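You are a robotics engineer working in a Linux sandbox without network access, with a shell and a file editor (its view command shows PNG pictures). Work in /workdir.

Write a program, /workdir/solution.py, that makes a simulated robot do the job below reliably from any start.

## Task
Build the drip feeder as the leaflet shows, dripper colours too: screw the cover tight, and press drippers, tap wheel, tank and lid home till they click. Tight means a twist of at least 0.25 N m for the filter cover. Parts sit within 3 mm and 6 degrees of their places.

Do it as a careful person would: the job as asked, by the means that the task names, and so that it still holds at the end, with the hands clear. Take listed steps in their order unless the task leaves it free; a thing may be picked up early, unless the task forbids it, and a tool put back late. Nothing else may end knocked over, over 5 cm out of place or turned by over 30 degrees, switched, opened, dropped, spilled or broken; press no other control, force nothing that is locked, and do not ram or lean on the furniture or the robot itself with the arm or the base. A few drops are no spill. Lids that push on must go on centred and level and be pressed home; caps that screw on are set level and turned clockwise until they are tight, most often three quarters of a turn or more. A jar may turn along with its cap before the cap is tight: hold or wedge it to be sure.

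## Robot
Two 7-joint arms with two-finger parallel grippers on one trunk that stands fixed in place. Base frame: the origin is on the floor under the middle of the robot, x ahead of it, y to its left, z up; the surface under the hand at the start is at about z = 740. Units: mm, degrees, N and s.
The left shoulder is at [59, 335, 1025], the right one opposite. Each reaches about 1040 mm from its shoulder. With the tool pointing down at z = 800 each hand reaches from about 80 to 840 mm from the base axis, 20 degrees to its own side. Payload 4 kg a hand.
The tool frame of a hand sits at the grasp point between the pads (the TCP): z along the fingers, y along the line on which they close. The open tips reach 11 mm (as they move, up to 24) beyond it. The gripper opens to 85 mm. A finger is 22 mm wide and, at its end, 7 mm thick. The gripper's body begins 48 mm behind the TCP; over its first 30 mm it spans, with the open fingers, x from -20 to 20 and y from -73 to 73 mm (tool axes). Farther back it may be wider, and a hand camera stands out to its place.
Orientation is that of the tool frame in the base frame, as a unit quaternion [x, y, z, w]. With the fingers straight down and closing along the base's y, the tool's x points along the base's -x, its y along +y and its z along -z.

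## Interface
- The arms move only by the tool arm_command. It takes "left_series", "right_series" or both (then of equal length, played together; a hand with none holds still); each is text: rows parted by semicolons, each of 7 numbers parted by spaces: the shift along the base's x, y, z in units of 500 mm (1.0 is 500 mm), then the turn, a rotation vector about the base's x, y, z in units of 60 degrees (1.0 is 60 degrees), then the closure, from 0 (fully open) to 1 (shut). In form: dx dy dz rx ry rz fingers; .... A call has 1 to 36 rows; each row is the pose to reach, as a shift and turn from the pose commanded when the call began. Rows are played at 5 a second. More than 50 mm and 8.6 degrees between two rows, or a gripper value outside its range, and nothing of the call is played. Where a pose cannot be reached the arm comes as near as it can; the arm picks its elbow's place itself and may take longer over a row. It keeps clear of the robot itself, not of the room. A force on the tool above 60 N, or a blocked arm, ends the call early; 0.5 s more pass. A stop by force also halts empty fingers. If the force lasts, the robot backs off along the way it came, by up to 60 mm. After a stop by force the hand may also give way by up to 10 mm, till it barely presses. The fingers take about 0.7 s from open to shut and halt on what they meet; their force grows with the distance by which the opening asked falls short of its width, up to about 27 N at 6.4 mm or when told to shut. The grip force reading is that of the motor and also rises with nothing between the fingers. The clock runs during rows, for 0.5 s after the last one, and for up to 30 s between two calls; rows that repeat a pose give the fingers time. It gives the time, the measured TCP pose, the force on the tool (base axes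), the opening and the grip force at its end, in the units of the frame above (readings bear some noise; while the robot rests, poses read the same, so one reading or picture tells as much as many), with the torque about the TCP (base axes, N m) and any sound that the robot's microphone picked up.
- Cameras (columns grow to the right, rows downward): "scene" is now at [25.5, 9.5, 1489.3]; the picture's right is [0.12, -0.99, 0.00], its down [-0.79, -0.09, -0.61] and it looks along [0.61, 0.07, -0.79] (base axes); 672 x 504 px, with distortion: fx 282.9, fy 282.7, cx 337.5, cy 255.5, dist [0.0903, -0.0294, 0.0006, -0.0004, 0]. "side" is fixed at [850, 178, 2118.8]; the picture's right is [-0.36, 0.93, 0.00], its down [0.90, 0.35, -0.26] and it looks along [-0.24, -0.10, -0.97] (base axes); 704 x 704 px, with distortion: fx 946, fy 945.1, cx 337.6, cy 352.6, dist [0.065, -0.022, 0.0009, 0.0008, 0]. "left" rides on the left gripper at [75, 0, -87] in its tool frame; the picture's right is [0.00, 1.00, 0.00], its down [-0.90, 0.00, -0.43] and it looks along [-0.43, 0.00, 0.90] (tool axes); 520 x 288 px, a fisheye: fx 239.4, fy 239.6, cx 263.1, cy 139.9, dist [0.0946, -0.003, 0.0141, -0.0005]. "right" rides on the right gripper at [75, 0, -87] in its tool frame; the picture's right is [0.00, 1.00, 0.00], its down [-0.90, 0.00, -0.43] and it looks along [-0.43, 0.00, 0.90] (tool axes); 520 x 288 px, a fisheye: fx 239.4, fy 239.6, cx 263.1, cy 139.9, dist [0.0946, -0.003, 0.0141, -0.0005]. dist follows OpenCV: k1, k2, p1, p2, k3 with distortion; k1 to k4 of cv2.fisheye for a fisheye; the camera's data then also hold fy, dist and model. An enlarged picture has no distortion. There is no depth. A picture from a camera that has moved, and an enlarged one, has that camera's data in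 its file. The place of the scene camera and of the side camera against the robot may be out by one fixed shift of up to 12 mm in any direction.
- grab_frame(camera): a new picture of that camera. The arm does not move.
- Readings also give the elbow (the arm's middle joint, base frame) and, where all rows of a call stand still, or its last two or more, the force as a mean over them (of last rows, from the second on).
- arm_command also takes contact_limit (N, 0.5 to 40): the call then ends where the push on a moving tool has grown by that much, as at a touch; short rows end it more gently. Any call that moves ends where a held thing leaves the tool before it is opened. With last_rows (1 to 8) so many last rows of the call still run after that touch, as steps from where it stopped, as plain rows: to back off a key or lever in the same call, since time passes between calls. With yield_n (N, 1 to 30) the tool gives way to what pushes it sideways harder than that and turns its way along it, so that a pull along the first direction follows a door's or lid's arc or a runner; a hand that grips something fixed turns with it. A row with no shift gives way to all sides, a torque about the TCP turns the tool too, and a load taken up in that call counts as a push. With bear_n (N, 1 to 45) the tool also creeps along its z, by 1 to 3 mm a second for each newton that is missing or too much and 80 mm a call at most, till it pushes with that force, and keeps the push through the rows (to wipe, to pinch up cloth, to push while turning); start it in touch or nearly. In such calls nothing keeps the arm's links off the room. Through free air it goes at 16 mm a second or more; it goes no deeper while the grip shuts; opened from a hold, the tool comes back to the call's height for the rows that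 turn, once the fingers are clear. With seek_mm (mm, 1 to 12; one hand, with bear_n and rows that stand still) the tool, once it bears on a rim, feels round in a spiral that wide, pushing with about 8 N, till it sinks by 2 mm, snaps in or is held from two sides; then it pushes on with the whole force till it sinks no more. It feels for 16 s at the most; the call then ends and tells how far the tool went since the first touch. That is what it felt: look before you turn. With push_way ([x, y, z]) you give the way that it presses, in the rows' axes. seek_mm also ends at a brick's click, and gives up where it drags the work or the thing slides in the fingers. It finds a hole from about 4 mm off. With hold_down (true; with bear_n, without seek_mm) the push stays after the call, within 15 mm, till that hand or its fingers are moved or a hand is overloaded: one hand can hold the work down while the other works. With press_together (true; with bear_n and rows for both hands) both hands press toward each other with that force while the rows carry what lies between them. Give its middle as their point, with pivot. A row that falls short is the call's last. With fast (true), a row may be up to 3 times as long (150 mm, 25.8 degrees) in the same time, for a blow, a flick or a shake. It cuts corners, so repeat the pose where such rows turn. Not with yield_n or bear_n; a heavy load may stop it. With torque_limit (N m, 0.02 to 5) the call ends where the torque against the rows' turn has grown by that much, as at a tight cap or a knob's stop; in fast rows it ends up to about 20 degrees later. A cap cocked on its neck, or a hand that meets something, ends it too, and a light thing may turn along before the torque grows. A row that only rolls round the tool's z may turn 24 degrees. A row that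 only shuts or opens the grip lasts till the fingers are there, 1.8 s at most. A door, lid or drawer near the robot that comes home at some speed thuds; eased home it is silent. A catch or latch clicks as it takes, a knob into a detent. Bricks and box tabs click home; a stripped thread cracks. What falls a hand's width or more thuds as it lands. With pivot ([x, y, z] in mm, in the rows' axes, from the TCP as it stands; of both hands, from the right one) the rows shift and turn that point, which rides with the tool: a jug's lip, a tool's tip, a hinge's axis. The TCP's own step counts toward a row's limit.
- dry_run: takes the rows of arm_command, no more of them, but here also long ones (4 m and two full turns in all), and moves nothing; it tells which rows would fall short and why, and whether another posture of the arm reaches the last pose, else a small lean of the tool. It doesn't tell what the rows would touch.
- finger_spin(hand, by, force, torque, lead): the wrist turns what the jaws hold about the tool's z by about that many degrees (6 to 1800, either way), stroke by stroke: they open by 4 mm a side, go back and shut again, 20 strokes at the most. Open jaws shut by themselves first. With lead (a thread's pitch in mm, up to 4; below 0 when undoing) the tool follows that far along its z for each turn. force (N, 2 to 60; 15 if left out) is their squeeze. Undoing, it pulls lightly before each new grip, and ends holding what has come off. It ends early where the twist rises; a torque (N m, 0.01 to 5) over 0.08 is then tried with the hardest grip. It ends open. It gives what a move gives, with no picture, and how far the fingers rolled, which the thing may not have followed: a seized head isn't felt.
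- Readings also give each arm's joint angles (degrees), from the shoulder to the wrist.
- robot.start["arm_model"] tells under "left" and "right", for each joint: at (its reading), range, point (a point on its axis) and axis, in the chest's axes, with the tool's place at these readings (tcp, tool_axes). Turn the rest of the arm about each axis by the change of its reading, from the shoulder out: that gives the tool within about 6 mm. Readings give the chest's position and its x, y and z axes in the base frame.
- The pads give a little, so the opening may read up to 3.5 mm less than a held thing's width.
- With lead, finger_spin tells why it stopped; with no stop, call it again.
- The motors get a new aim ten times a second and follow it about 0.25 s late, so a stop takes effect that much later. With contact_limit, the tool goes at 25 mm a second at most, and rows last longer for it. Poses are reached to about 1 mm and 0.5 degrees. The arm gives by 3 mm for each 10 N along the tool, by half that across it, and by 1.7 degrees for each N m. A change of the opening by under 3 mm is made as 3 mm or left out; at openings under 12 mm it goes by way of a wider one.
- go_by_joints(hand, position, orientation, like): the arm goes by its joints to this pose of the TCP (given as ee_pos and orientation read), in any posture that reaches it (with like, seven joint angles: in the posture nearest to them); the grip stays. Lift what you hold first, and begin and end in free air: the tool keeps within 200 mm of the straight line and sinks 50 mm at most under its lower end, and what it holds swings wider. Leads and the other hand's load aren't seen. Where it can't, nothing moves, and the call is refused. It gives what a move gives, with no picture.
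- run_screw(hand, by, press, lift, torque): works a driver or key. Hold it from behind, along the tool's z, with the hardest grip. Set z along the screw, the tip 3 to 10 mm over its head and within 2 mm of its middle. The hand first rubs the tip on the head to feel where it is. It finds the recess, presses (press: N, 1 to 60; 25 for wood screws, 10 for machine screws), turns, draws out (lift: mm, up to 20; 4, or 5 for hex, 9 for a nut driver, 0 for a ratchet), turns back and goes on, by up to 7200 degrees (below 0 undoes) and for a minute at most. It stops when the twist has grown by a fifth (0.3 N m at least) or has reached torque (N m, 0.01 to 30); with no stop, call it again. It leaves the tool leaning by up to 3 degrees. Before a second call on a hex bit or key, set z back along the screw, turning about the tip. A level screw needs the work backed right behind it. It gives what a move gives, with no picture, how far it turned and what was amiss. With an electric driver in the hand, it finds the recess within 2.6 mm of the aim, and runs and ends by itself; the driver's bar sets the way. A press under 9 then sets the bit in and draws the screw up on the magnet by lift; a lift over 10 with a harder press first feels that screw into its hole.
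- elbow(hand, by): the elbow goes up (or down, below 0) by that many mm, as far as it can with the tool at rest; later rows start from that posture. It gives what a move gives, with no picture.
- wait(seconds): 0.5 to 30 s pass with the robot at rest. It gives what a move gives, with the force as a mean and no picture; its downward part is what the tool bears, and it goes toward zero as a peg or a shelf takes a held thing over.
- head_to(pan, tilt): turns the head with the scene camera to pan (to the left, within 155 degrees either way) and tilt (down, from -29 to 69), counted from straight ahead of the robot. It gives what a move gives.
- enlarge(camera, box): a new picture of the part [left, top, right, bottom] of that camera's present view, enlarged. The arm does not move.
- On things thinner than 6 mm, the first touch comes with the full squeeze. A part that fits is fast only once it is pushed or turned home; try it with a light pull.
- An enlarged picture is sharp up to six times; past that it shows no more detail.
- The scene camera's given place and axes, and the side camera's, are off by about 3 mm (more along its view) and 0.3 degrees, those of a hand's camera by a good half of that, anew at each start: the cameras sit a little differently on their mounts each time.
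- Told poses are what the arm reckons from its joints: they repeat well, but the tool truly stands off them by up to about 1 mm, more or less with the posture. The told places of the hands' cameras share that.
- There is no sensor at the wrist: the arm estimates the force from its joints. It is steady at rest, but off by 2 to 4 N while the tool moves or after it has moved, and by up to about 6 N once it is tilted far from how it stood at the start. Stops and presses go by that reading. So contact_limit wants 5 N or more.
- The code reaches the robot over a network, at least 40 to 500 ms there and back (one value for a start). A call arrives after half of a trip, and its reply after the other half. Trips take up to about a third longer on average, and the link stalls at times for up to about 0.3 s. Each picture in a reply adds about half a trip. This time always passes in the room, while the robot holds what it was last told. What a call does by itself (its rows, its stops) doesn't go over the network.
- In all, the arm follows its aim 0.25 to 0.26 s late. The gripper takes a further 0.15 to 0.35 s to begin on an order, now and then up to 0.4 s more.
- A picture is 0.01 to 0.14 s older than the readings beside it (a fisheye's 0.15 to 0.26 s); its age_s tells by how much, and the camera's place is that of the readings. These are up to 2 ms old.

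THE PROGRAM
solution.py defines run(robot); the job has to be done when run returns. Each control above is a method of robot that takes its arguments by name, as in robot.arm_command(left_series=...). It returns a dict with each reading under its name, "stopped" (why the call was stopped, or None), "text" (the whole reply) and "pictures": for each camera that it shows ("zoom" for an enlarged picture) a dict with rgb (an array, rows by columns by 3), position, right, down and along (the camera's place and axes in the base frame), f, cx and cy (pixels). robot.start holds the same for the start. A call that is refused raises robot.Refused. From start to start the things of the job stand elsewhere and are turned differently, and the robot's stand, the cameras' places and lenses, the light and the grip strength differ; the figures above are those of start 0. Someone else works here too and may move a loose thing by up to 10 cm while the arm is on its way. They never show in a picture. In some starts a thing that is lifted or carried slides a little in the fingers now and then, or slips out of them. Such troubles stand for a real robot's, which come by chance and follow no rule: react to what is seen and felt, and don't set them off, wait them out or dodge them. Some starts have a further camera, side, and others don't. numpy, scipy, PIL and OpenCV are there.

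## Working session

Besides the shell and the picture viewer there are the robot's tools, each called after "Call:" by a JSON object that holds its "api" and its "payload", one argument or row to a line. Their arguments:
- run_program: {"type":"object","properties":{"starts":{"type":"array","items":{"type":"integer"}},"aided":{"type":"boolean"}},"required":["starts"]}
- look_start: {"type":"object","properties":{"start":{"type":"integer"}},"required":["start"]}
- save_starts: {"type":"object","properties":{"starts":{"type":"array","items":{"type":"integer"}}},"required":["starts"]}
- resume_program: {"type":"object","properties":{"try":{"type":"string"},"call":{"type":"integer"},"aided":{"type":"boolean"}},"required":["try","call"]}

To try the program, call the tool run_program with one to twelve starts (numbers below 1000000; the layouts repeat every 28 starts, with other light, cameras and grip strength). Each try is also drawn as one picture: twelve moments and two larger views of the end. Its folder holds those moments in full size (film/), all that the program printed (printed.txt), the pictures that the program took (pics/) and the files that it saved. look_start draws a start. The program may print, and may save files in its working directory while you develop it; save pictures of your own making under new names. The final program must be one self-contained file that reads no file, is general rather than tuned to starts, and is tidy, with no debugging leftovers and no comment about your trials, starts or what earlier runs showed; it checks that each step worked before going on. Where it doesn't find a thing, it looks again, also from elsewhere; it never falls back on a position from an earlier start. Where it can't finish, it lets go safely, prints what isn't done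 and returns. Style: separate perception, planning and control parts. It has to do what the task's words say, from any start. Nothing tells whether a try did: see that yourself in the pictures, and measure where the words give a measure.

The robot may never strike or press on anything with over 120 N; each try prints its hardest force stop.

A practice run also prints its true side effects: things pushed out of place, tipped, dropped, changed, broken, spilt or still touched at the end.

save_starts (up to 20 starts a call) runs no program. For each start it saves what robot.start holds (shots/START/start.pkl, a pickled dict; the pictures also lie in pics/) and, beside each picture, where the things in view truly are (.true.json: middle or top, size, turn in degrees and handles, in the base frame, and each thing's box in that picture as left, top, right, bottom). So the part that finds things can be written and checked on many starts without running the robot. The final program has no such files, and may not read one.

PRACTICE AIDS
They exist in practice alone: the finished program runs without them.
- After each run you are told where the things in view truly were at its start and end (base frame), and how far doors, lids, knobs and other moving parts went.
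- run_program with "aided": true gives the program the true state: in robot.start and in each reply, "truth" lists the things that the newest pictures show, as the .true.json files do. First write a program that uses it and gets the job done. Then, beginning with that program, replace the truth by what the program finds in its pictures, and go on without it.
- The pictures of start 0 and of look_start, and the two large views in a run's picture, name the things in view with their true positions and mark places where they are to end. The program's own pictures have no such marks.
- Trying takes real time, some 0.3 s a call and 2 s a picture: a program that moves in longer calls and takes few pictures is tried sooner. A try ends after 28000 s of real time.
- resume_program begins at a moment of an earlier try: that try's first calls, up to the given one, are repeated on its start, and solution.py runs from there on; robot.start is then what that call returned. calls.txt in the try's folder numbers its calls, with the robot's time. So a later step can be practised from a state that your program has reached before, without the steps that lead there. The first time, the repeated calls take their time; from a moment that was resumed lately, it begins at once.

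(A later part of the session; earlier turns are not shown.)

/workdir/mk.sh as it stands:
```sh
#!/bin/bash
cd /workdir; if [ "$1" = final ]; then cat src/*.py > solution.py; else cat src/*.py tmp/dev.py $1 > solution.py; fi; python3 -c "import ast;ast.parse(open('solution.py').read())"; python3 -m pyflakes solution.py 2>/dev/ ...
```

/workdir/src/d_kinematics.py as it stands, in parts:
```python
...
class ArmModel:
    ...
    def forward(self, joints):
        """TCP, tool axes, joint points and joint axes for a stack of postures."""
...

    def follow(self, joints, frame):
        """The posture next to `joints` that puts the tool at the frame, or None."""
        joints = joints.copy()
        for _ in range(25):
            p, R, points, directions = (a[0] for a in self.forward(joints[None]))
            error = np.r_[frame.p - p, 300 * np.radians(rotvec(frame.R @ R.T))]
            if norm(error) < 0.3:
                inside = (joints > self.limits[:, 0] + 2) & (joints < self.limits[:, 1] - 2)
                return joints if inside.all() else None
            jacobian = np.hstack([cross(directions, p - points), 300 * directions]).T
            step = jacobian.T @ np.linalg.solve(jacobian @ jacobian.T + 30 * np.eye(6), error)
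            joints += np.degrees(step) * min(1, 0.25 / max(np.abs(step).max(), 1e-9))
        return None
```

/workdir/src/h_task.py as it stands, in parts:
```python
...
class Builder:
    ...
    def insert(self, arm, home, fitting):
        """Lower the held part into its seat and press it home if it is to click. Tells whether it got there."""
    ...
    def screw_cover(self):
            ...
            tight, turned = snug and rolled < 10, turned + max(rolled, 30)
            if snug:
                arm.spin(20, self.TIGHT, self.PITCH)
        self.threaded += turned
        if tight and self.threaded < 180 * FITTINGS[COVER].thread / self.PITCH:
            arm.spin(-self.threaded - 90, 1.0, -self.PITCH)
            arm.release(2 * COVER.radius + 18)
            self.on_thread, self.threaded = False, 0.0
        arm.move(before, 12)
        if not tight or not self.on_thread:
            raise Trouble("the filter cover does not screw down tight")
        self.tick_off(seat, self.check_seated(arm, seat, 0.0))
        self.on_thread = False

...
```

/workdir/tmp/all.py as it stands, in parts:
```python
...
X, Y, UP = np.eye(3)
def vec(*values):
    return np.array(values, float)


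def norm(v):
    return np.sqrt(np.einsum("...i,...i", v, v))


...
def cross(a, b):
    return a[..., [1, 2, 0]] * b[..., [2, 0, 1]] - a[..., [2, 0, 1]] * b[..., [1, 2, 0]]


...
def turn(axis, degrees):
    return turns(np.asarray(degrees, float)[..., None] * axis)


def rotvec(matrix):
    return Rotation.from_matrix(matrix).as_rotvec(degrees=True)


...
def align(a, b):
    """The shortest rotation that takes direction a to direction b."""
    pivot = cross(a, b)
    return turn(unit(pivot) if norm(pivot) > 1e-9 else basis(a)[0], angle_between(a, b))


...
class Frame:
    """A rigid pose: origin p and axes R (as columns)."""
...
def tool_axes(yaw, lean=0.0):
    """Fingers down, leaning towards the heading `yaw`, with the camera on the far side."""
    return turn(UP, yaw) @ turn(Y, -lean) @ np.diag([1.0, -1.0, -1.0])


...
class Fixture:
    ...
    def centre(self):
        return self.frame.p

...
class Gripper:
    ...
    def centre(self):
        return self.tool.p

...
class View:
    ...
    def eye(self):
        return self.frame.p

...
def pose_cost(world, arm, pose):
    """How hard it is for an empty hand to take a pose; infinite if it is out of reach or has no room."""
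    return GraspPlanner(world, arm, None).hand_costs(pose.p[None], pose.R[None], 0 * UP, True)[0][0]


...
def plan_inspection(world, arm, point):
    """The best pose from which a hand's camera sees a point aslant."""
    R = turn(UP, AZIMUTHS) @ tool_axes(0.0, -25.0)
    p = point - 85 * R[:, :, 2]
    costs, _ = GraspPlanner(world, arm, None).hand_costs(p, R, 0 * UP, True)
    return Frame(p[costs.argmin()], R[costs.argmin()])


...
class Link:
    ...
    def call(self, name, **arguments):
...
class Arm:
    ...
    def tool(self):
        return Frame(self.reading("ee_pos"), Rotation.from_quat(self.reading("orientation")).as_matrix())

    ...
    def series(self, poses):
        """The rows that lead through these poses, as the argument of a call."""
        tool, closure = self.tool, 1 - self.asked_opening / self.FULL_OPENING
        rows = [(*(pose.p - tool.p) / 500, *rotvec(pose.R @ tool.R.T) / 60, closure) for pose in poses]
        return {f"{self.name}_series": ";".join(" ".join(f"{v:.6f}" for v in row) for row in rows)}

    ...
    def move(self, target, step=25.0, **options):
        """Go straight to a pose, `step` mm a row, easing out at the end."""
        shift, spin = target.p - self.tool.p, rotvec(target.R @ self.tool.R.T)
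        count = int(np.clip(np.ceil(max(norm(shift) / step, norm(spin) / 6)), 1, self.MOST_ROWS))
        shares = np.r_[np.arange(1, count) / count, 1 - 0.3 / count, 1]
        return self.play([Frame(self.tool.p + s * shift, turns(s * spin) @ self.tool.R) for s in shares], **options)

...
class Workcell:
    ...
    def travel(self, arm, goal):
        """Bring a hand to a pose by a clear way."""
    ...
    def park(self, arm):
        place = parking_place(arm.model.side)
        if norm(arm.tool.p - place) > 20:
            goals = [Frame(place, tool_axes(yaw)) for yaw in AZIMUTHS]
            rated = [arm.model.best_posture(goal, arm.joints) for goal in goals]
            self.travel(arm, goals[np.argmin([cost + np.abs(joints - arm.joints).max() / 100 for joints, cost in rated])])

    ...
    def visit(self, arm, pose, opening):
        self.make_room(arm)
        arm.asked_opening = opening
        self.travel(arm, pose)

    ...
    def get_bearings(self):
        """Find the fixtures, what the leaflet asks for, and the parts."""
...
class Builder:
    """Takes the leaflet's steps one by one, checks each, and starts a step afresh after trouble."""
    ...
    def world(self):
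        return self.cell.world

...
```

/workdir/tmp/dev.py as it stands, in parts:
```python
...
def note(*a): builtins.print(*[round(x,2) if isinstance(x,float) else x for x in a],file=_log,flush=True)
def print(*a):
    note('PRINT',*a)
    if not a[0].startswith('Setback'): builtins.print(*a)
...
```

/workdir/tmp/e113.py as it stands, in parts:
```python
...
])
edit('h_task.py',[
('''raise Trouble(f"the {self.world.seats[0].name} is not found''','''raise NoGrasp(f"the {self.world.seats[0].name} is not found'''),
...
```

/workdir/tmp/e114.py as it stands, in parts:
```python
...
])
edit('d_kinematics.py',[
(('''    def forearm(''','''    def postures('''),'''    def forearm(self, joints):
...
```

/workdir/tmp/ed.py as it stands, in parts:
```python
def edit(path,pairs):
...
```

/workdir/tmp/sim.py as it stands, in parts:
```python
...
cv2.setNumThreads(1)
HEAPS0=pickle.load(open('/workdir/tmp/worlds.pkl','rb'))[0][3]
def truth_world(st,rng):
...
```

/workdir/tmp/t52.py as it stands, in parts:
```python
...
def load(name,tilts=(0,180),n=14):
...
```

```bash
cd /workdir && cat src/e2_grasps.py && cat tmp/dev.py && cat tmp/sum.sh tmp/lg.sh
```

```text
# ----------------------------------------------------------------------------------------
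# Planning: grasps
# ----------------------------------------------------------------------------------------

STANDOFF = 70.0     # how far back from a grasp the hand stops to look
HOVER = 22.0        # how far above its mate's rim a part is held to be lined up
FINGER_ROOM = 3.0   # how far each finger opens to let go
GRAZE = 2.0         # fingers that come down to a part need that much less room beneath them
ROOMS = ((8.0, 0.0), (5.0, 0.5), (2.8, 1.5))   # gaps for the open fingers beside a part, and their costs
AZIMUTHS = np.arange(0.0, 360.0, 10.0)


@dataclass(eq=False)
class Holds:
    """Ways to hold a part by its sides, all with the same lean of the tool from the part's axis."""
    lean: float
    width: float
    middles: np.ndarray   # of the part, in the tool frame
    costs: np.ndarray

    def poses(self, part):
        """Tool places [hold, azimuth] and tool axes [azimuth], all round the part's axis."""
        R = np.array([*basis(part.axis), part.axis]).T @ turn(UP, AZIMUTHS) @ tool_axes(0.0, self.lean)
        return part.centre - (R @ self.middles.T).transpose(2, 0, 1), R

    def only(self, chosen):
        return replace(self, middles=self.middles[chosen], costs=self.costs[chosen])


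@dataclass
class Grasp:
    """Which arm takes a part and where, how wide it opens for it, and where it takes it to."""
    arm: object
    part: Part
    tool: Frame
    width: float
    opening: float
    goal: Frame
    seat: Part   # None if the part is only laid out in the open
    cost: float

    @property
    def standoff(self):
        return self.tool.shifted(-STANDOFF * self.tool.R[:, 2])


@cache
def list_holds(shape):
    """Holds with enough of the pads on the part and nothing else of the gripper near it, best first."""
    groups = {}
    leans = (-55.0, -45.0, -35.0, -24.0, -12.0, 0.0, 10.0, 20.0, 32.0, 45.0, 57.0, 67.0, 77.0, 87.0)
    for (low, high, band_cost), lean in itertools.product(FITTINGS[shape].bands, leans):
        width, axis = shape.width_at((low + high) / 2), turn(Y, -lean) @ -UP
        tip, spheres = Gripper.tip(width), Gripper.spheres(width + 4)
        for aside, depth in itertools.product((-7, -3.5, 0, 3.5, 7), (0.5, 2, 4, 6, 9, 13)):
            middle = vec(aside, 0, tip - depth) - axis * (low + high) / 2
            line = middle + np.linspace(low, high, 24)[:, None] * axis
            contact = np.clip(np.minimum(11 - np.abs(line[:, 0]), tip - line[:, 2]) / 4, 0, 1).mean() * (high - low)
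            solids = Part(shape, "", middle, axis).solids()
            if contact > 3 and clearance(solids, np.zeros((1, 3)), np.eye(3)[None], spheres)[0] > 1.2:
                cost = band_cost + 3 * shortfall(contact, min(high - low, 14)) + abs(aside) / 14
                groups.setdefault((lean, width), []).append((middle, cost + max(lean / 60, -lean / 30)))
    holds = [Holds(*key, *map(np.array, zip(*group))) for key, group in groups.items()]
    return sorted(holds, key=lambda group: group.costs.min())


def list_pinches(part):
    """Poses in which level fingers close on two opposite spots of a part: (cost, pose, width), best first."""
    rims = np.array(part.hulls()).reshape(-1, 2, 24, 3)
    points = np.vstack([(rims[:, 0] + share * (rims[:, 1] - rims[:, 0])).reshape(-1, 3) for share in np.linspace(0, 1, 11)])
    pinches = []
    yaws = np.degrees(np.arctan2(part.axis[1], part.axis[0])) + np.arange(0.0, 360.0, 5.0)
    for yaw, lean in [*itertools.product(yaws, [0.0]), *itertools.product(yaws[::2], (20.0, -20.0, 40.0, -40.0, 55.0, 68.0))]:
        R = tool_axes(yaw, lean)
        local = (points - part.centre) @ R
        by_its_faces = abs(R[:, 1] @ part.axis) > 0.999
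        for aside, depth in itertools.product((0, -4, 4, -7, 7), (3, 5, 7.5) + (-6,) * int(by_its_faces)):
            between = local[(np.abs(local[:, 0] - aside) < 11) & (local[:, 2] < depth)]
            if not len(between):
                continue
            low, high = (between[np.abs(between[:, 1] - end) < 0.3].mean(0)
                         for end in (between[:, 1].min(), between[:, 1].max()))
            width, middle, skew = high[1] - low[1], (low + high) / 2, angle_between(high - low, Y)
            overlap = min(min(11 - abs(spot[0] - aside), depth - spot[2]) for spot in (low, high))
            if 10 < width < 72 and skew < 55 and overlap > 1:
                cost = skew / 10 + max(skew - 18, 0) / 4 + norm(middle[::2]) / 8 + 3 * shortfall(overlap, 5) + abs(lean) / 40
                pinches.append((cost, Frame(part.centre + R @ vec(aside, middle[1], depth - Gripper.tip(width)), R), width))
    return sorted(pinches, key=lambda pinch: pinch[0])


def resting_cost(shape, axis):
    """How far a part that is let go with its axis like this is from resting in a handy way."""
    tilt = angle_between(axis, UP)
    lying = np.abs(tilt - 90) / 15
    if shape.long:
        return lying if shape.peg else np.minimum(lying, (90 - np.abs(tilt - 90)) / 5)
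    return np.where(tilt < 65, tilt / 15, 5 + np.maximum(tilt - 90, 0) / 4)


class GraspPlanner:
    """Weighs the ways in which one arm can move one part: by room for the hand, posture and the way to go.

    With `close`, the hand is at the part already and is to turn only a little.
    """

    def __init__(self, world, arm, part, close=False):
        self.world, self.arm, self.part, self.close = world, arm, part, close
        self.solids = obstacles(world, arm.model, without=part)

    def finger_costs(self, p, R, width, room):
        spheres = np.vstack([Gripper.finger_spheres(opening) for opening in (width, min(width + 2 * room, 85))])
        gaps, cloth = clearance(self.solids, p, R, spheres, 4.0), clearance(self.world.heaps, p, R, spheres, 8.0)
        return np.where(gaps > 0.7, 6 * shortfall(gaps, 3.5) ** 2 + np.minimum(3 * shortfall(cloth, 8), 9), np.inf)

    def hand_costs(self, p, R, back, first):
        """Costs of reaching these poses and those `back` from them, and the postures that it takes.

        `first` tells that they are the next poses that the arm goes to.
        """
        gaps, cloth = (np.minimum(*(clearance(solids, one, R, Gripper.body_spheres(), 20.0) for one in (p, p + back)))
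                       for solids in (self.solids, self.world.heaps))
        costs = np.where(gaps > 6, 3 * shortfall(gaps, 20) ** 2 + np.minimum(2 * shortfall(cloth, 20), 9), np.inf)
        for pose in self.world.shunned:
            costs += 2.5 * (norm(p - pose.p) < 30) * (turn_between(R, pose.R) < 25)
        (joints, there), (_, before) = self.arm.model.postures(p, R), self.arm.model.postures(p + back, R)
        worst = np.maximum(there, before) + first * np.abs(joints - self.arm.joints).max(-1) / 200
        if first and self.close:
            costs += turn_between(R, self.arm.tool.R) / 30
        return costs + worst.min(1), joints[np.arange(len(p)), worst.argmin(1)]

    def rate(self, p, R, back, width, rooms, first=False):
        """For tool places [hold, way] and axes [way]: costs, the best gaps for the fingers, and postures [way]."""
        hand, joints = self.hand_costs(p.mean(0), R, back, first)
        costs, gaps = np.full(p.shape[:2], np.inf), np.zeros(p.shape[:2])
        holds, ways = np.nonzero(np.isfinite(hand) & np.ones((len(p), 1), bool))
        for room, extra in rooms[::-1]:
            if len(holds):
                cost = hand[ways] + extra + self.finger_costs(p[holds, ways], R[ways], width, room)
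                better = cost < costs[holds, ways]
                holds, ways = holds[better], ways[better]
                costs[holds, ways], gaps[holds, ways] = cost[better], room
        return costs, gaps, joints

    def rate_taking(self, p, R, width):
        costs, gaps, joints = self.rate(p + GRAZE * UP, R, -STANDOFF * R[:, :, 2], width, ROOMS, first=True)
        return costs, np.minimum(width + 2 * gaps, 85), joints

    def rate_leaving(self, p, R, rise, width, first=False):
        costs, _, joints = self.rate(p, R, (rise + HOVER) * UP, width, [(FINGER_ROOM, 0.0)], first)
        return costs, joints

    def suits(self, R):
        """Which of these tool axes are worth weighing."""
        return turn_between(R, self.arm.tool.R) < 22 if self.close else R[..., 2, 2] < 0.2

    def fitting(self, bound):
        """The best grasp that brings the part to its seat in one go, if it costs under `bound`."""
        part, fitting, best = self.part, FITTINGS[self.part.shape], None
        seat = next(seat for seat in self.world.seats if seat.kind == part.kind)
        ends = [part, replace(part, axis=-part.axis)] if part.shape is SCREEN else [part]
        for holds, part in itertools.product(list_holds(seat.shape), ends):
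            if holds.costs.min() >= bound:
                break
            holds = holds.only(holds.costs < bound)
            p, R = holds.poses(part)
            ways = self.suits(R)
            if not ways.any():
                continue
            p, R = p[:, ways], R[ways]
            taking, openings, joints = self.rate_taking(p, R, holds.width)
            taking += holds.costs[:, None]
            chosen = np.flatnonzero(taking.min(1) < bound)
            if not len(chosen):
                continue
            goal_p, goal_R = holds.only(chosen).poses(seat)
            seating, goal_joints = self.rate_leaving(goal_p, goal_R, fitting.entry, holds.width - 3 * fitting.soft)
            total = taking[chosen, :, None] + seating[:, None] + np.abs(joints[:, None] - goal_joints).max(-1) / 150
            h, a, b = np.unravel_index(total.argmin(), total.shape)
            if total[h, a, b] < bound:
                bound = total[h, a, b]
                best = Grasp(self.arm, part, Frame(p[chosen[h], a], R[a]), holds.width, openings[chosen[h], a],
                             Frame(goal_p[h, b], goal_R[b]), seat, bound)
        return best

    def seating(self, home, seat):
        """The best of the poses that `home` gives when turned round the seat, or None if none has room."""
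        spins = turn(UP, AZIMUTHS)
        p, R = seat.centre + spins @ (home.p - seat.centre), spins @ home.R
        costs, _ = self.rate_leaving(p[None], R, FITTINGS[seat.shape].entry, self.arm.opening, first=True)
        return Frame(p[costs.argmin()], R[costs.argmin()]) if np.isfinite(costs.min()) else None

    @cached_property
    def open_place(self):
        """The nearest spot on the bare table that has room all round and is in easy reach."""
        spots = [(x, y, TABLE_Z + 8) for x in range(360, 720, 15) for y in range(-480, 481, 15)]
        spots = np.array([spot for spot in spots if inset(self.world.table, spot) > 140], float)
        room = np.min([solid.distance(spots) for solid in self.solids[1:] + self.world.heaps], 0)
        reach = norm((spots - self.arm.model.shoulder)[:, :2])
        costs = 12 * shortfall(room, self.part.shape.half + 45) + np.abs(reach - 450) / 150
        return spots[(costs + norm(spots - self.part.centre) / 200).argmin()]

    def laying(self, tool, joints, width):
        """The best pose in which to let go of the part, held as by `tool`, in the open, and its cost."""
        load, place = self.part.moved(tool.inverse()), self.open_place
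        tipped = np.array([tool_axes(0.0, lean) for lean in np.arange(-48.0, 73.0, 12.0)])
        resting = resting_cost(load.shape, tipped @ load.axis)
        best = None, np.inf
        for i in np.argsort(resting):
            if resting[i] < best[1]:
                rise = 1.5 - ((np.vstack(load.hulls()) - load.centre) @ tipped[i].T)[:, 2].min()
                R = turn(UP, AZIMUTHS) @ tipped[i]
                p = vec(*place[:2], TABLE_Z + rise) - R @ load.centre
                p[:, 2] += max(1.5 - clearance(self.solids[:1], p[:1], R[:1], Gripper.finger_spheres(width))[0], 0)
                costs, postures = self.rate_leaving(p[None], R, 0, width)
                facing = R @ load.axis @ unit(self.arm.model.shoulder - place)
                costs = costs[0] + resting[i] + np.abs(joints - postures).max(-1) / 150 + 0.4 * (1 - facing)
                if costs.min() < best[1]:
                    best = Frame(p[costs.argmin()], R[costs.argmin()]), costs.min()
        return best

    def shifting(self, bound):
        """The best grasp that takes the part out into the open and lays it down there, if it costs under `bound`."""
        best = None
        for cost, tool, width in list_pinches(self.part):
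            p, R = tool.p[None], tool.R[None]
            if cost + 1 >= bound:
                break
            if not self.suits(tool.R) or np.isinf(self.finger_costs(p + GRAZE * UP, R, width, ROOMS[-1][0])):
                continue
            taking, openings, joints = self.rate_taking(p[None], R, width)
            cost += taking[0, 0]
            if cost + 1 < bound:
                goal, laying = self.laying(tool, joints[0], width)
                if cost + laying < bound:
                    bound = cost + laying
                    best = Grasp(self.arm, self.part, tool, width, openings[0, 0], goal, None, bound)
        return best


def pose_cost(world, arm, pose):
    """How hard it is for an empty hand to take a pose; infinite if it is out of reach or has no room."""
    return GraspPlanner(world, arm, None).hand_costs(pose.p[None], pose.R[None], 0 * UP, True)[0][0]


def plan_overlooks(world, arms, point, distance):
    """Arms and poses from which a hand's camera looks out and down at a point, the easiest first."""
    axes = [(tool_axes(180.0, -lean), lean / 12) for lean in (0.0, 12.0, 24.0, 40.0)]
    stops = [(arm, Frame(point - R @ vec(-20, 0, distance), R), extra) for arm in arms for R, extra in axes]
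    return [stop[:2] for stop in sorted(stops, key=lambda stop: pose_cost(world, *stop[:2]) + stop[2])[:3]]


def plan_inspection(world, arm, point):
    """The best pose from which a hand's camera sees a point aslant."""
    R = turn(UP, AZIMUTHS) @ tool_axes(0.0, -25.0)
    p = point - 85 * R[:, :, 2]
    costs, _ = GraspPlanner(world, arm, None).hand_costs(p, R, 0 * UP, True)
    return Frame(p[costs.argmin()], R[costs.argmin()])


def plan_screwing(world, arms, middle):
    """The arm, and its poses before and at the cover with this middle, that best screw it down; None if none reaches it."""
    R, best = turn(UP, AZIMUTHS) @ tool_axes(0.0), (np.inf, None)
    place = middle + (Gripper.tip(2 * COVER.radius) - 14) * UP
    for arm, lean in itertools.product(arms, (0.0, 12.0)):
        leaning = turn(unit(cross(place - arm.model.shoulder, UP)), lean)
        before = place + leaning @ UP * 55
        planner = GraspPlanner(world, arm, None)
        costs = lean / 6 + sum(planner.hand_costs(np.tile(p, (len(R), 1)), axes, 0 * UP, True)[0]
                               for p, axes in ((place, R), (before, leaning @ R)))
        if costs.min() < best[0]:
            best = costs.min(), (arm, Frame(before, leaning @ R[costs.argmin()]), Frame(place, R[costs.argmin()]))
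    return best[1]


def plan_next_grasp(world, arms, patience):
    """The best grasp towards the next step of the leaflet, or None.

    A part goes straight to its seat if that is easy, and else into the open first.
    `patience` tells how often that has been done in vain.
    """
    planners = [GraspPlanner(world, arm, part) for part in world.loose if part.shape is world.seats[0].shape for arm in arms]
    for way, bound in ((GraspPlanner.fitting, 8.5 + 3 * patience), (GraspPlanner.shifting, 12),
                       (GraspPlanner.fitting, 25), (GraspPlanner.shifting, 35)):
        best = None
        for planner in planners:
            best = way(planner, best.cost if best else bound) or best
        if best:
            return best
    return None

# ---- dev helpers
import builtins,json,time,pickle,traceback
_log=open('log.txt','w')
np.set_printoptions(precision=1,suppress=True,linewidth=200)
def note(*a): builtins.print(*[round(x,2) if isinstance(x,float) else x for x in a],file=_log,flush=True)
def print(*a):
    note('PRINT',*a)
    if not a[0].startswith('Setback'): builtins.print(*a)
_S=dict(n=0,calls=0,link=None,views=[])
_call=Link.call
def _dev_call(self,name,**k):
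    _S['link']=self; _S['calls']+=1
    try: r=_call(self,name,**k)
    except Trouble as e: note('  REFUSED',e); raise
    if name in('enlarge','grab_frame','head_to'): return r
    if name=='dry_run':
        if 'fall short' in r['text']: note('  dry',r['text'][:300].replace('\n',' '))
        return r
    hands=[h for h in('left','right') if h+'_series' in k or k.get('hand')==h]
    extra=[l for l in r['text'].split('\n') if l.strip() and not l.startswith(('left_','right_','chest','head','time','left j','right j','truth'))]
    opts={a:b for a,b in k.items() if not a.endswith('series') and a not in('hand','position','orientation','like')}
    for h in hands or ['right']:
        rows=k[h+'_series'].count(';')+1 if h+'_series' in k else name
        note(f"  #{_S['calls']} t{r['time']:.0f} {h[0]} {rows}",*[f'{a}={b}' for a,b in opts.items()],'p',vec(*r[h+'_ee_pos']),'F',vec(*r[h+'_wrist_force']),'Tz',r[h+'_torque'][2],'o',r[h+'_opening'],'g',r[h+'_grasp_force'],*(['STOP',r['stopped']] if r['stopped'] else []),*extra)
    return r
Link.call=_dev_call
def _save(view,tag,things=(),blockers=(),**data):
    n=_S['n']; _S['n']+=1
    im=np.clip((view.rgb[:,:,::-1]/255.)**.8*255,0,255).astype(np.uint8).copy()
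    for t in things:
        if t is None: continue
        for p in view.project(unhidden(*t.outline(view.eye),view.eye,blockers)[0]): cv2.circle(im,tuple(np.round(p*16).astype(int)),14,(255,0,255),-1,cv2.LINE_AA,4)
    cv2.putText(im,f'{n} {tag}',(4,22),0,.75,(0,255,255),2)
    cv2.imwrite(f'd{n:03d}.jpg',im)
    def plain(x):
        if isinstance(x,Part): return ('Part',x.shape.name,x.colour,x.centre,x.axis,x.spoke,x.score)
        if isinstance(x,Gripper): return ('Gripper',x.tool.p,x.tool.R,x.opening)
        if isinstance(x,Fixture): return (type(x).__name__,x.frame.p,x.frame.R,x.score)
        if isinstance(x,World): return ('World',plain(x.board),plain(x.feeder),plain(x.leaflet),[(h.origin,h.cell,h.outline_distance.astype(np.float32)) for h in x.heaps],plain(x.loose),plain(x.built),x.table)
        if isinstance(x,list): return [plain(y) for y in x]
        if isinstance(x,Shape): return ('Shape',x.name)
        return x
    pickle.dump(dict(tag=tag,png=cv2.imencode('.png',view.rgb)[1],p=view.frame.p,R=view.frame.R,focal=view.focal,middle=view.middle,truth=_S['link'].readings.get('truth'),**{k:plain(x) for k,x in data.items()}),open(f'd{n:03d}.pkl','wb'))
    return n
def _true(part):
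    T=[t for t in _S['link'].readings.get('truth') or [] if t['name']==part.name]
    if not T: return ''
    t=min(T,key=lambda t:norm(part.centre-t['centre'])); return f"err {part.centre-t['centre']} tilt {t['tilt']}/{angle_between(part.axis,UP):.0f}"
def _hook(name,after):
    owner,_,attr=name.rpartition('.')
    if (attr not in globals()) if not owner else not hasattr(globals()[owner],attr): return
    f=getattr(globals()[owner],attr) if owner else globals()[attr]
    def g(*a,**k):
        t=time.process_time(); r=f(*a,**k); after(r,time.process_time()-t,*a,**k); return r
    setattr(globals()[owner],attr,g) if owner else globals().__setitem__(attr,g)
def _h(r,t,view,world,part,gripper):
    n=_save(view,'again',[r],gripper.solids(),world=world,part=part,gripper=gripper)
    note(f' d{n} again',part.name,*(('moved',r.centre-part.centre,'ax',r.axis.round(2).tolist(),'s',r.score,_true(r)) if r else ('NONE',_true(part))))
_hook('find_again',_h)
def _h(r,t,view,gripper,part):
    n=_save(view,'held',[r],gripper.solids(),part=part,gripper=gripper)
    note(f' d{n} held',*(('slid',(r.centre-part.centre)@gripper.tool.R,'swung',rotvec(align(part.axis,r.axis))@gripper.tool.R,'s',r.score,_true(r)) if r else ('NONE',_true(part))))
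_hook('fit_held',_h)
def _h(r,t,view,world,wanted,hidden):
    n=_save(view,'survey',r,world=world,wanted=[(s.name,c) for s,c in wanted])
    note(f' d{n} survey {len(r)}/{len(wanted)} {t:.0f}s',[round(p.score*100) for p in r])
_hook('find_loose',_h)
def _h(g,t,*a):
    if g is None: return note('== NO GRASP',f'{t:.1f}s')
    note(f'== {g.part.name} {"fit" if g.seat else "SHIFT"} {g.arm.name} c{g.cost:.1f} at',g.part.centre,'ax',g.part.axis@g.tool.R,'mid',g.tool.to_local(g.part.centre),'open',g.opening,'z',g.tool.R[:,2],'gz',g.goal.R[:,2],f'{t:.1f}s')
_hook('plan_next_grasp',_h)
_hook('find_fixtures',lambda r,t,v: note('fixtures',r.board.score,r.feeder.score,r.leaflet.score,r.table.round().tolist()))
_hook('read_colour_order',lambda r,t,*a: note('colours',r))
_hook('Workcell.get_bearings',lambda r,t,b: note('prepared head',b.head.correction,'feeder',b.world.feeder.centre,b.world.feeder.score,'board',b.world.board.centre,'cams',*[a.camera.correction for a in b.arms]))
_fe=fit_edges
def fit_edges(*a,**k):
    r=_S['fit']=_fe(*a,**k); return r
def _h(r,t,view,world,point,blockers,slack):
    f=_S['fit']; n=_save(view,'mate',[f.thing],blockers,world=world,point=point,gripper=_S['arm'].gripper,held=[_S['arm'].held] if _S['arm'].load else [])
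    note(f' d{n} mate',r and (f.thing.centre-point,round(float(rotvec(r.frame.R@world.feeder.frame.R.T)[2]),1)),'hit',round(f.hit),'sup',f.support)
_hook('fit_feeder',_h)
def _h(r,t,view,part,blockers):
    f=_S['fit']; n=_save(view,'upright',[f.thing],blockers,part=part,gripper=_S['arm'].gripper)
    note(f' d{n} upright',part.name,r and r.centre-part.centre,'hit',round(f.hit),'sup',f.support,_true(f.thing))
_hook('fit_upright',_h)
def _h(r,t,view,part,blockers):
    n=_save(view,'seated',[r],blockers,part=part,gripper=_S['arm'].gripper)
    note(f' d{n} seated',part.name,*((r.centre-part.centre,'lean',angle_between(r.axis,UP),_true(r)) if r else ('NONE',_true(part))))
_hook('fit_seated',_h)
_play=Arm.play
def _dev_play(self,*a,**k): _S['arm']=self; return _play(self,*a,**k)
Arm.play=_dev_play
_hook('Builder.insert',lambda r,t,b,arm,home,f: note(' inserted',r,arm.tool.p-home.p))
_wp=PathPlanner.waypoints
def _dev_wp(self,*a): note('  WAYPOINTS'); return _wp(self,*a)
PathPlanner.waypoints=_dev_wp
_run=run
def run(robot):
    try: _run(robot)
    except Exception: note(traceback.format_exc()); builtins.print('DEV CRASH')
    note('END cpu',time.process_time(),'t',_S['link'].readings['time'],'calls',_S['calls'])
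#!/bin/bash
# sum.sh run-number : one-line-per-event digest
for d in /workdir/runs/$1_start*; do echo "--- $(basename $d) $(tail -1 $d/log.txt)"; python3 - $d/log.txt <<'P'
import sys,re
out=[]
for l in open(sys.argv[1]):
    m=re.match(r'== (\w+) (\w+) (fit|SHIFT) (\w)\w+ c([\d.]+)',l)
    if m: out.append(f"| {m[1][0]+m[2][:4]}{'~'*(m[3]!='fit')}{m[4].upper()}{float(m[5]):.0f}")
    elif 'seek_mm' in l: out.append('SEEK'+('!' if 'snap' in l else ''))
    elif 'bear_n' in l and 'snap' in l: out.append('p'+re.search(r'bear_n=(\d+)',l)[1])
    elif 'snap' in l: out.append('p0')
    elif 'heard' in l: out.append('HEARD '+l.split('heard:')[1].strip()[:30])
    elif l.startswith(' inserted False'): out.append('FAILINS')
    elif l.startswith('PRINT') and 'is built' not in l: out.append('['+l[6:].strip().replace('Setback: ','').replace('the commanded pose is now the measured one','')[:110]+']')
    elif 'Traceback' in l or 'REFUSED' in l: out.append(l.strip()[:100])
    elif 'survey' in l and (m:=re.search(r'survey (\d+)/(\d+)',l)) and m[1]!=m[2]: out.append(f'S{m[1]}/{m[2]}')
    elif ' mate None' in l: out.append('m-')
print(' '.join(out)[:1500])
P
done
#!/bin/bash
# lg.sh run pattern before after
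sed 's/stopped in row [0-9]* ([a-z]* hand): the force on the tool changed by as much as was asked; the commanded pose now lies on the row.s line, as far along as the tool got/LIM/g' /workdir/runs/$1/log.txt | grep -E -B${3:-0} -A${4:-0} "$2" | cut -c1-${5:-200}
```

```bash
cd /workdir && grep -n "finger_spin" runs/021_start82/calls.txt | cut -c1-200; tail -60 runs/021_start82/log.txt | cut -c1-420
```

```text
366:366 703.0 s finger_spin
367:367 728.5 s finger_spin
368:368 742.1 s finger_spin
369:369 755.0 s finger_spin
370:370 768.2 s finger_spin
  #362 t627 r 22 p [592.6   5.4 886.8] F [ 2.2 -0.9  1.2] Tz 0.02 o 77.3 g 0.1
 d94 mate (array([ 0.8, -0.3,  2.3]), -0.0) hit 961 sup 0.66
 d95 mate (array([-0.6,  0.5, -0.5]), 0.2) hit 522 sup 0.56
  #365 t631 r 12 contact_limit=8 p [594.    4.8 833.8] F [-1.1  0.4  1.4] Tz -0.01 o 77.3 g 0.0
  #366 t703 r finger_spin by=1700.0 force=60 torque=0.4 lead=3.0 p [592.5   5.4 826.1] F [3.  1.1 1.1] Tz 0.13 o 72.0 g 0.1 fingers rolled: 1020.0 strokes: 6
  #367 t728 r finger_spin by=680.0 force=60 torque=0.4 lead=3.0 p [592.5   5.4 825.9] F [0.8 1.4 0.7] Tz -0.12 o 72.0 g 0.0 STOP the twist at the wrist rose to the torque asked for fingers rolled: 70.0 strokes: 3 stopped: the twist at the wrist rose to the torque asked for
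  #368 t742 r finger_spin by=20 force=60 torque=0.6 lead=3.0 p [592.2   5.5 825.4] F [-0.1  0.2  0.6] Tz 0.07 o 72.0 g 0.2 STOP the twist at the wrist rose to the torque asked for fingers rolled: 1.0 strokes: 2 stopped: the twist at the wrist rose to the torque asked for
  #369 t755 r finger_spin by=610.0 force=60 torque=0.4 lead=3.0 p [591.8   5.5 823.9] F [-0.6 -0.4  0.2] Tz 0.0 o 72.0 g 0.0 STOP the twist at the wrist rose to the torque asked for fingers rolled: 0.0 strokes: 2 stopped: the twist at the wrist rose to the torque asked for
  #370 t768 r finger_spin by=20 force=60 torque=0.6 lead=3.0 p [592.3   5.  822.3] F [ 1.4 -0.2  0.5] Tz 0.09 o 72.0 g 0.1 STOP the twist at the wrist rose to the torque asked for fingers rolled: 1.0 strokes: 2 stopped: the twist at the wrist rose to the torque asked for
  #371 t773 r 29 p [594.    4.7 873.6] F [0.1 0.2 0.2] Tz -0.04 o 72.0 g 0.0 right hand out of reach, approached as far as the arm can: row 22 (row 22: joint 5, 7 at its end (1 is at the shoulder); short by 2.0 mm and 4.0 degrees)
  WAYPOINTS
PRINT Setback: the right hand finds no clear way.
  WAYPOINTS
PRINT Setback: the right hand finds no clear way.
  WAYPOINTS
PRINT Setback: the right hand finds no clear way.
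  WAYPOINTS
PRINT Setback: the right hand finds no clear way.
  WAYPOINTS
PRINT Setback: the right hand finds no clear way.
  WAYPOINTS
PRINT Setback: the right hand finds no clear way.
  WAYPOINTS
PRINT Setback: the right hand finds no clear way.
  WAYPOINTS
PRINT Setback: the right hand finds no clear way.
  WAYPOINTS
PRINT Setback: the right hand finds no clear way.
  WAYPOINTS
PRINT Setback: the right hand finds no clear way.
  WAYPOINTS
PRINT Setback: the right hand finds no clear way.
  WAYPOINTS
PRINT Setback: the right hand finds no clear way.
  WAYPOINTS
PRINT Setback: the right hand finds no clear way.
  WAYPOINTS
PRINT Setback: the right hand finds no clear way.
  WAYPOINTS
PRINT Setback: the right hand finds no clear way.
  WAYPOINTS
PRINT Setback: the right hand finds no clear way.
  WAYPOINTS
PRINT Setback: the right hand finds no clear way.
  WAYPOINTS
PRINT Setback: the right hand finds no clear way.
  WAYPOINTS
PRINT Setback: the right hand finds no clear way.
  WAYPOINTS
PRINT Setback: the right hand finds no clear way.
  WAYPOINTS
PRINT Setback: the right hand finds no clear way.
  WAYPOINTS
PRINT Setback: the right hand finds no clear way.
  WAYPOINTS
PRINT Setback: the right hand finds no clear way.
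  WAYPOINTS
PRINT While clearing the hands: the right hand finds no clear way.
PRINT Not done: filter cover, feed tank, tank lid.
END cpu 165.61 t 773.2 calls 371
```

```bash
cd /workdir && cat > tmp/e1.py <<'E'
import sys; sys.path.insert(0,'/workdir/tmp')
from ed import edit
edit('d_kinematics.py',[(('    def follow(self, joints, frame):','        return None\n'),'''    def follow(self, joints, frame):
        """The posture next to `joints` that puts the tool at the frame, or None. No joint may newly come to its end."""
        def at_end(posture):
            return (posture < self.limits[:, 0] + 2) | (posture > self.limits[:, 1] - 2)

        excused = at_end(joints)
        for _ in range(25):
            p, R, points, directions = (a[0] for a in self.forward(joints[None]))
            error = np.r_[frame.p - p, 300 * np.radians(rotvec(frame.R @ R.T))]
            if norm(error) < (3 if excused.any() else 0.3):
                return None if (at_end(joints) & ~excused).any() else joints
            jacobian = np.hstack([cross(directions, p - points), 300 * directions]).T
            step = jacobian.T @ np.linalg.solve(jacobian @ jacobian.T + 30 * np.eye(6), error)
            joints = joints + np.degrees(step) * min(1, 0.25 / max(np.abs(step).max(), 1e-9))
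            joints = np.where(excused, np.clip(joints, *self.limits.T), joints)
        return None
''')])
edit('h_task.py',[('''        arm.move(before, 12)
        if not tight''','''        arm.move(Frame(before.p, align(arm.tool.R[:, 2], before.R[:, 2]) @ arm.tool.R), 12)
        if not tight''')])
E
cat tmp/ed.py; python3 tmp/e1.py; sed -n 92,115p src/d_kinematics.py; cat tmp/flip.py; python3 - <<'E'
import pickle
s=pickle.load(open('/workdir/shots/1000/start.pkl','rb'))
print(s['arm_model']['right']['range'], s['arm_model']['left']['range'])
E
```

```text
def edit(path,pairs):
    path=path if '/' in path else '/workdir/src/'+path
    s=open(path).read()
    for a,b in pairs:
        if isinstance(a,tuple):
            i=s.index(a[0]); j=s.index(a[1],i) if a[1] else len(s); s=s[:i]+b+s[j:]
        else:
            assert s.count(a)==1,(s.count(a),a); s=s.replace(a,b)
    open(path,'w').write(s)
        """The best posture for a pose, seen from the posture `near`, and its cost."""
        joints, costs = (a[0] for a in self.postures(frame.p[None], frame.R[None]))
        best = (costs + np.abs(joints - near).max(1) / 150).argmin()
        return joints[best], costs[best]

    def follow(self, joints, frame):
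        """The posture next to `joints` that puts the tool at the frame, or None. No joint may newly come to its end."""
        def at_end(posture):
            return (posture < self.limits[:, 0] + 2) | (posture > self.limits[:, 1] - 2)

        excused = at_end(joints)
        for _ in range(25):
            p, R, points, directions = (a[0] for a in self.forward(joints[None]))
            error = np.r_[frame.p - p, 300 * np.radians(rotvec(frame.R @ R.T))]
            if norm(error) < (3 if excused.any() else 0.3):
                return None if (at_end(joints) & ~excused).any() else joints
            jacobian = np.hstack([cross(directions, p - points), 300 * directions]).T
            step = jacobian.T @ np.linalg.solve(jacobian @ jacobian.T + 30 * np.eye(6), error)
            joints = joints + np.degrees(step) * min(1, 0.25 / max(np.abs(step).max(), 1e-9))
            joints = np.where(excused, np.clip(joints, *self.limits.T), joints)
        return None
        return None
# probe: drop the flat parts upside down first
def _flip(b,shape):
    w,cell=b.world,b.cell
    part=next(p for p in w.loose if p.shape is shape)
    lp=list_pinches
    def only(part): return [x for x in lp(part) if 12<angle_between(x[1].R[:,2],-UP)<45 and x[1].R[2,0]<0]
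    globals()['list_pinches']=only
    try:
        gs=[g for g in (GraspPlanner(w,a,part).shifting(30) for a in cell.arms) if g]
        if not gs: return note('FLIP no grasp',shape.name)
        g=b.fetch(min(gs,key=lambda g:g.cost))
    finally: globals()['list_pinches']=lp
    if g is None: return note('FLIP no fetch')
    arm=g.arm; place=GraspPlanner(w,arm,arm.held).open_place
    poses=[Frame(place+UP*h,tool_axes(yaw,lean)) for yaw in AZIMUTHS for lean,h in((100,115),(90,75))]
    for pose in sorted(poses,key=lambda p:pose_cost(w,arm,p)+(p.p[2]-place[2]<100)*1.)[:4]:
        try: cell.travel(arm,pose); break
        except NoWay: pass
    note('FLIP',shape.name,'tilt',angle_between(arm.held.axis,UP),'at',arm.held.centre)
    arm.release(85); arm.shift(100*UP); cell.survey()
    note('FLIPPED',[(t['name'],t['tilt'],t['centre']) for t in cell.link.readings['truth'] if t['name']==shape.name])
_build=Builder.build
def _b(self):
    self.cell.get_bearings(); self.ready=True
    for shape in (WHEEL,SEAL,COVER,LID):
        try: _flip(self,shape)
        except (Trouble,StopIteration) as e:
            note('FLIP trouble',repr(e))
            for arm in self.cell.arms: self.put_aside(arm)
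            self.cell.survey()
    _build(self)
Builder.build=_b
[[-175.0, 175.0], [-126.0, 126.0], [-175.0, 175.0], [2.0, 145.0], [-175.0, 175.0], [-117.0, 117.0], [-175.0, 175.0]] [[-175.0, 175.0], [-126.0, 126.0], [-175.0, 175.0], [2.0, 145.0], [-175.0, 175.0], [-117.0, 117.0], [-175.0, 175.0]]
```

```bash
cd /workdir && tmp/sum.sh 021; tmp/lg.sh 021_start75 "no clear way" 16 14 220
```

```text
--- 021_start57 END cpu 130.08 t 926.7 calls 416
| bdripR5 p18 | gdripR5 p18 | rdripL6 p18 | rdripR8 p18 | gdrip~L2 | gdripL4 p18 | bdrip~R2 | bdripR6 p18 | twheeR1 p12 | fscreL4 | osealL3 | fcoveL1 | ftankL2 p25 | tlidR2 p12
--- 021_start59 END cpu 147.09 t 867.2 calls 408
| bdripR5 [the fingers missed the blue dripper.] | gdripR5 p18 | bdripR4 p18 | bdripR5 p18 | rdripR5 p18 | gdrip~R4 | gdripL5 p18 | rdrip~R4 | rdripR4 p18 | twheeR2 p18 | fscreR3 | osealR3 | fcoveR1 | ftankR2 p25 | tlidL2 SEEK p12
--- 021_start65 END cpu 119.49 t 789.0 calls 383
| bdripL4 p18 | gdripL4 p25 | rdripR5 p18 | rdripR4 p18 | gdripR6 p18 | bdripR7 p18 | twheeR1 p12 | fscreL3 | osealL3 | fcoveL0 HEARD thud stopped in row 10 (left h [the filter cover has slipped out of the fingers.] | fcoveL0 | ftankL2 p25 | tlidL2 p18
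--- 021_start71 END cpu 114.92 t 871.7 calls 414
| rdripL4 p18 | gdripL4 p18 | bdripR6 SEEK! | bdripR6 SEEK p18 | gdrip~R1 | gdripR4 p18 | rdrip~R1 | rdripR5 FAILINS FAILINS p25 | twheeR2 p12 | fscreL3 | osealL3 | fcoveR1 | ftankL2 SEEK p25 | tlidL2 p12
--- 021_start72 END cpu 157.65 t 865.6 calls 413
| bdripL1 p18 | rdripL4 p12 | gdripR5 [the fingers missed the green dripper.] | gdripR5 p18 | gdripR7 p18 | bdrip~R1 | bdripR5 p12 | rdrip~L4 | rdripR5 p18 | twheeR1 p12 | fscreL3 | osealR5 | fcoveL1 | ftankL2 p25 | tlidL2 p18
--- 021_start75 END cpu 156.6 t 860.4 calls 414
| gdripL5 p18 | rdripR5 p18 | rdripL4 p18 | gdripR8 [the right hand finds no clear way.] | bdrip~R1 | bdripR4 p18 | bdrip~R2 | bdripR4 p25 | gdrip~R1 | gdripR4 p18 | twheeR1 p12 | fscreL3 | osealL3 | fcoveL1 | ftankL2 p18 | tlidL2 p12
--- 021_start76 END cpu 151.18 t 860.4 calls 398
| bdripR2 | bdripR2 p18 | gdripR5 p18 | rdripL5 p18 | gdripR5 p18 | bdripR6 p18 | rdripL7 p18 | twheeR1 p12 | fscreL4 [the fingers missed the filter screen.] | fscreL3 | osealL3 | fcoveL1 | ftank~L2 | ftankL2 p25 | tlidL2 SEEK p12
--- 021_start78 END cpu 154.56 t 828.5 calls 399
| rdripR5 p18 | rdripR5 SEEK p18 | gdripR5 p18 | bdripR6 p18 | bdrip~R2 | bdripR4 p18 | gdrip~R2 | gdripR4 p18 | twheeR1 p12 | fscreR3 [the filter screen is not where it was.] | fscreL4 | osealL4 | fcoveR1 | ftankL2 p25 | tlidL2 p18
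--- 021_start79 END cpu 134.1 t 856.1 calls 381
| bdripR4 SEEK p18 | gdripL4 p12 | rdripL4 p12 | gdripR5 SEEK p18 | rdrip~R1 [the red dripper is not where it was.] | rdripR6 p18 | bdrip~L4 | bdripR4 p18 | twheeR0 p12 | fscreL3 | osealL3 | fcoveL0 | ftankL2 SEEK p18 | tlidL2 p12
--- 021_start81 END cpu 115.0 t 884.4 calls 382
| bdripR5 p18 | rdripR5 p18 | rdripR5 p18 | bdripR7 p18 | gdripR8 p18 | gdrip~R1 | gdripR5 FAILINS p18 | twheeR1 p12 | fscreR4 | osealR4 | fcoveR1 | ftankR1 p25 | tlidR2 p12
--- 021_start82 END cpu 165.61 t 773.2 calls 371
| gdripL4 p25 | bdripR5 SEEK p18 | bdripR6 SEEK! | rdrip~L1 [the red dripper has slipped out of the fingers.] | rdripL4 p25 | gdrip~R3 | gdripL5 p25 | rdrip~L5 | rdripL5 p18 | twheeR1 p12 | fscreL4 | osealL4 | fcoveL1 [the right hand finds no clear way.] [the right hand finds no clear way.] [the right hand finds no clear way.] [the right hand finds no clear way.] [the right hand finds no clear way.] [the right hand finds no clear way.] [the right hand finds no clear way.] [the right hand finds no clear way.] [the right hand finds no clear way.] [the right hand finds no clear way.] [the right hand finds no clear way.] [the right hand finds no clear way.] [the right hand finds no clear way.] [the right hand finds no clear way.] [the right hand finds no clear way.] [the right hand finds no clear way.] [the right hand finds no clear way.] [the right hand finds no clear way.] [the right hand finds no clear way.] [the right hand finds no clear way.] [the right hand finds no clear way.] [the right hand finds no clear way.] [the right hand finds no clear way.] [While clearing the hands: the right hand finds no clear way.] [Not done: filter cover, feed tank, tank lid.]
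--- 021_start83 END cpu 105.64 t 775.4 calls 378
| bdripL2 p18 | rdripR4 p18 | gdripR5 SEEK p25 | rdripR6 p18 | gdripL7 p12 | bdrip~R1 | bdripR5 SEEK p18 | twheeR1 p18 | fscreL7 | osealR3 | fcoveR0 | ftankL3 p18 | tlidL2 p12
 d18 mate (array([-0.1, -0.3,  0.2]), 0.0) hit 177 sup 0.75
  #95 t188 l 3 contact_limit=8 p [554.2  28.7 826.8] F [ 0.8 -0.8  1. ] Tz 0.3 o 20.9 g 37.6
 d19 held slid [-0.5 -0.6 -0.3] swung [-0.  -0.1 -0. ] s 0.81 err [ 0.3  0.5 -0.6] tilt 1/1
 d20 mate (array([-0.5,  0.2, -0. ]), -0.0) hit 728 sup 0.82
 d21 mate (array([-0.2, -0.4,  0.2]), 0.1) hit 207 sup 0.65
  #99 t190 l 2 contact_limit=8 p [554.1  27.9 826.1] F [0.6 0.  1.1] Tz 0.08 o 20.9 g 38.4
  #100 t193 l 11 contact_limit=6 p [554.7  28.4 807.7] F [1.3 0.3 3.8] Tz 0.08 o 20.9 g 37.7 STOP LIM LIM
  #101 t195 l 8 bear_n=12 push_way=[0, 0, -1] p [555.   28.3 807.3] F [-0.6  0.6 11.9] Tz 0.23 o 20.9 g 37.8
  #102 t198 l 8 bear_n=18 push_way=[0, 0, -1] p [554.7  28.6 806.3] F [-3.2  2.5 18.2] Tz 0.12 o 20.9 g 37.8 heard: snap
  #103 t200 l 8 bear_n=18 push_way=[0, 0, -1] p [554.9  28.7 806.4] F [-3.1  2.  18. ] Tz 0.17 o 20.9 g 37.6
 inserted True [ 0.7  0.5 -1.4]
  #104 t202 l 3 p [554.9  28.8 806.4] F [0.9 0.7 1.6] Tz 0.09 o 26.2 g 0.2
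  #105 t204 l 7 p [525.6   3.9 843.4] F [1.4 1.6 1.4] Tz 0.06 o 26.2 g 0.1
== green dripper fit right c7.9 at [ 636.4 -303.3  750.1] ax [ 0.9 -0.  -0.4] mid [-3.5 -0.  23.8] open 36.5 z [-0.3 -0.3 -0.9] gz [-0.5  0.8 -0.4] 1.8s
  #107 t212 l 17 p [379.9 560.  999.7] F [ 2.  -1.4 -0.6] Tz -0.11 o 26.2 g 0.0
  WAYPOINTS
PRINT Setback: the right hand finds no clear way.
 d22 survey 9/9 20s [72, 68, 87, 78, 72, 81, 70, 78, 70]
== blue dripper SHIFT right c1.1 at [571.8 -99.9 760.1] ax [-0.  1.  0.] mid [-4.  -0.1 15.2] open 54.88 z [ 0.  0. -1.] gz [ 0.  0. -1.] 5.2s
  #117 t248 r 15 p [572.  -95.9 844.9] F [-1.5 -1.1  1.7] Tz 0.01 o 55.1 g 0.1
 d23 again blue dripper moved [ 0.4  1.7 -0.4] ax [0.99, -0.11, -0.0] s 0.79 err [-0.8  0.8 -0.2] tilt 90/90
  #119 t251 r 2 p [572.3 -98.3 845.4] F [-0.1 -1.2  1.6] Tz -0.21 o 55.1 g 0.0
  #120 t252 r 3 p [572.8 -98.6 804.2] F [-0.1  0.5  2. ] Tz 0.02 o 55.1 g 0.1
  #121 t254 r 7 contact_limit=8 p [572.1 -97.6 775.2] F [-1.6  1.8  2.4] Tz 0.09 o 55.1 g 0.0
  #122 t256 r 3 p [572.1 -97.6 775.2] F [-1.7  1.5  2.3] Tz 0.11 o 38.8 g 37.8
  #123 t257 r 5 p [572.2 -98.1 825.9] F [-0.7  1.1  2.2] Tz 0.07 o 38.8 g 37.8
  #125 t261 r 12 p [434.6 -74.9 789.1] F [1.9 0.8 1.6] Tz -0.05 o 38.8 g 37.3
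  #126 t263 r 6 contact_limit=6 p [435.7 -74.9 766.4] F [-0.5 -0.3 -0.3] Tz 0.09 o 38.8 g 37.6
  #127 t264 r 3 p [435.5 -74.9 766.4] F [-0.5 -0.2  0. ] Tz 0.09 o 54.3 g 0.1
  #128 t266 r 6 p [435.1 -75.1 827. ] F [-0.1 -1.6 -0.7] Tz 0.01 o 54.3 g 0.2
 d24 again blue dripper moved [-0.2 -0.  -1.2] ax [1.0, -0.0, -0.0] s 0.82 err [-0.4  0.5 -0.2] tilt 90/90
```

```bash
cd /workdir && python3 - <<'E'
s=open('src/d_kinematics.py').read()
s=s.replace("        return None\n        return None\n","        return None\n")
open('src/d_kinematics.py','w').write(s)
E
cat > tmp/limit.py <<'E'
# probe: drive the wrist into its limits, then see whether a travel gets out
def _b(self):
    cell=self.cell; cell.get_bearings(); self.ready=True
    rng=np.random.default_rng(int(abs(cell.world.feeder.centre[0])*100))
    f=cell.world.feeder.centre; ok=bad=0
    for k in range(10):
        arm=cell.arms[k%2]
        pose=Frame(vec(f[0],f[1],900)+rng.uniform(-1,1,3)*(50,50,0),tool_axes(rng.uniform(0,360),rng.uniform(-15,30)*(k>3)))
        if not np.isfinite(pose_cost(cell.world,arm,pose)): continue
        try: cell.visit(arm,pose,70)
        except Trouble as e: note('PROBE visit',e); continue
        way=rng.choice([-1,1])
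        for _ in range(3):
            t=arm.tool
            r=cell.link.call('arm_command',**arm.series([Frame(t.p,t.R@turn(UP,way*8.*i)) for i in range(1,21)]))
            if 'out of reach' in r['text']: break
        note('PROBE joints',arm.joints,arm.tool.p,arm.tool.R.round(4).tolist())
        t=time.process_time()
        try: cell.travel(arm,plan_inspection(cell.world,arm,vec(f[0],f[1],830))); ok+=1; note('PROBE ok',time.process_time()-t)
        except Trouble as e:
            bad+=1; note('PROBE FAIL',e)
            try: cell.park(arm); note('PROBE parked')
            except Trouble as e: note('PROBE STUCK'); break
    builtins.print('ok',ok,'bad',bad)
Builder.build=_b
E
./mk.sh tmp/limit.py; echo done
```

```text
done
```

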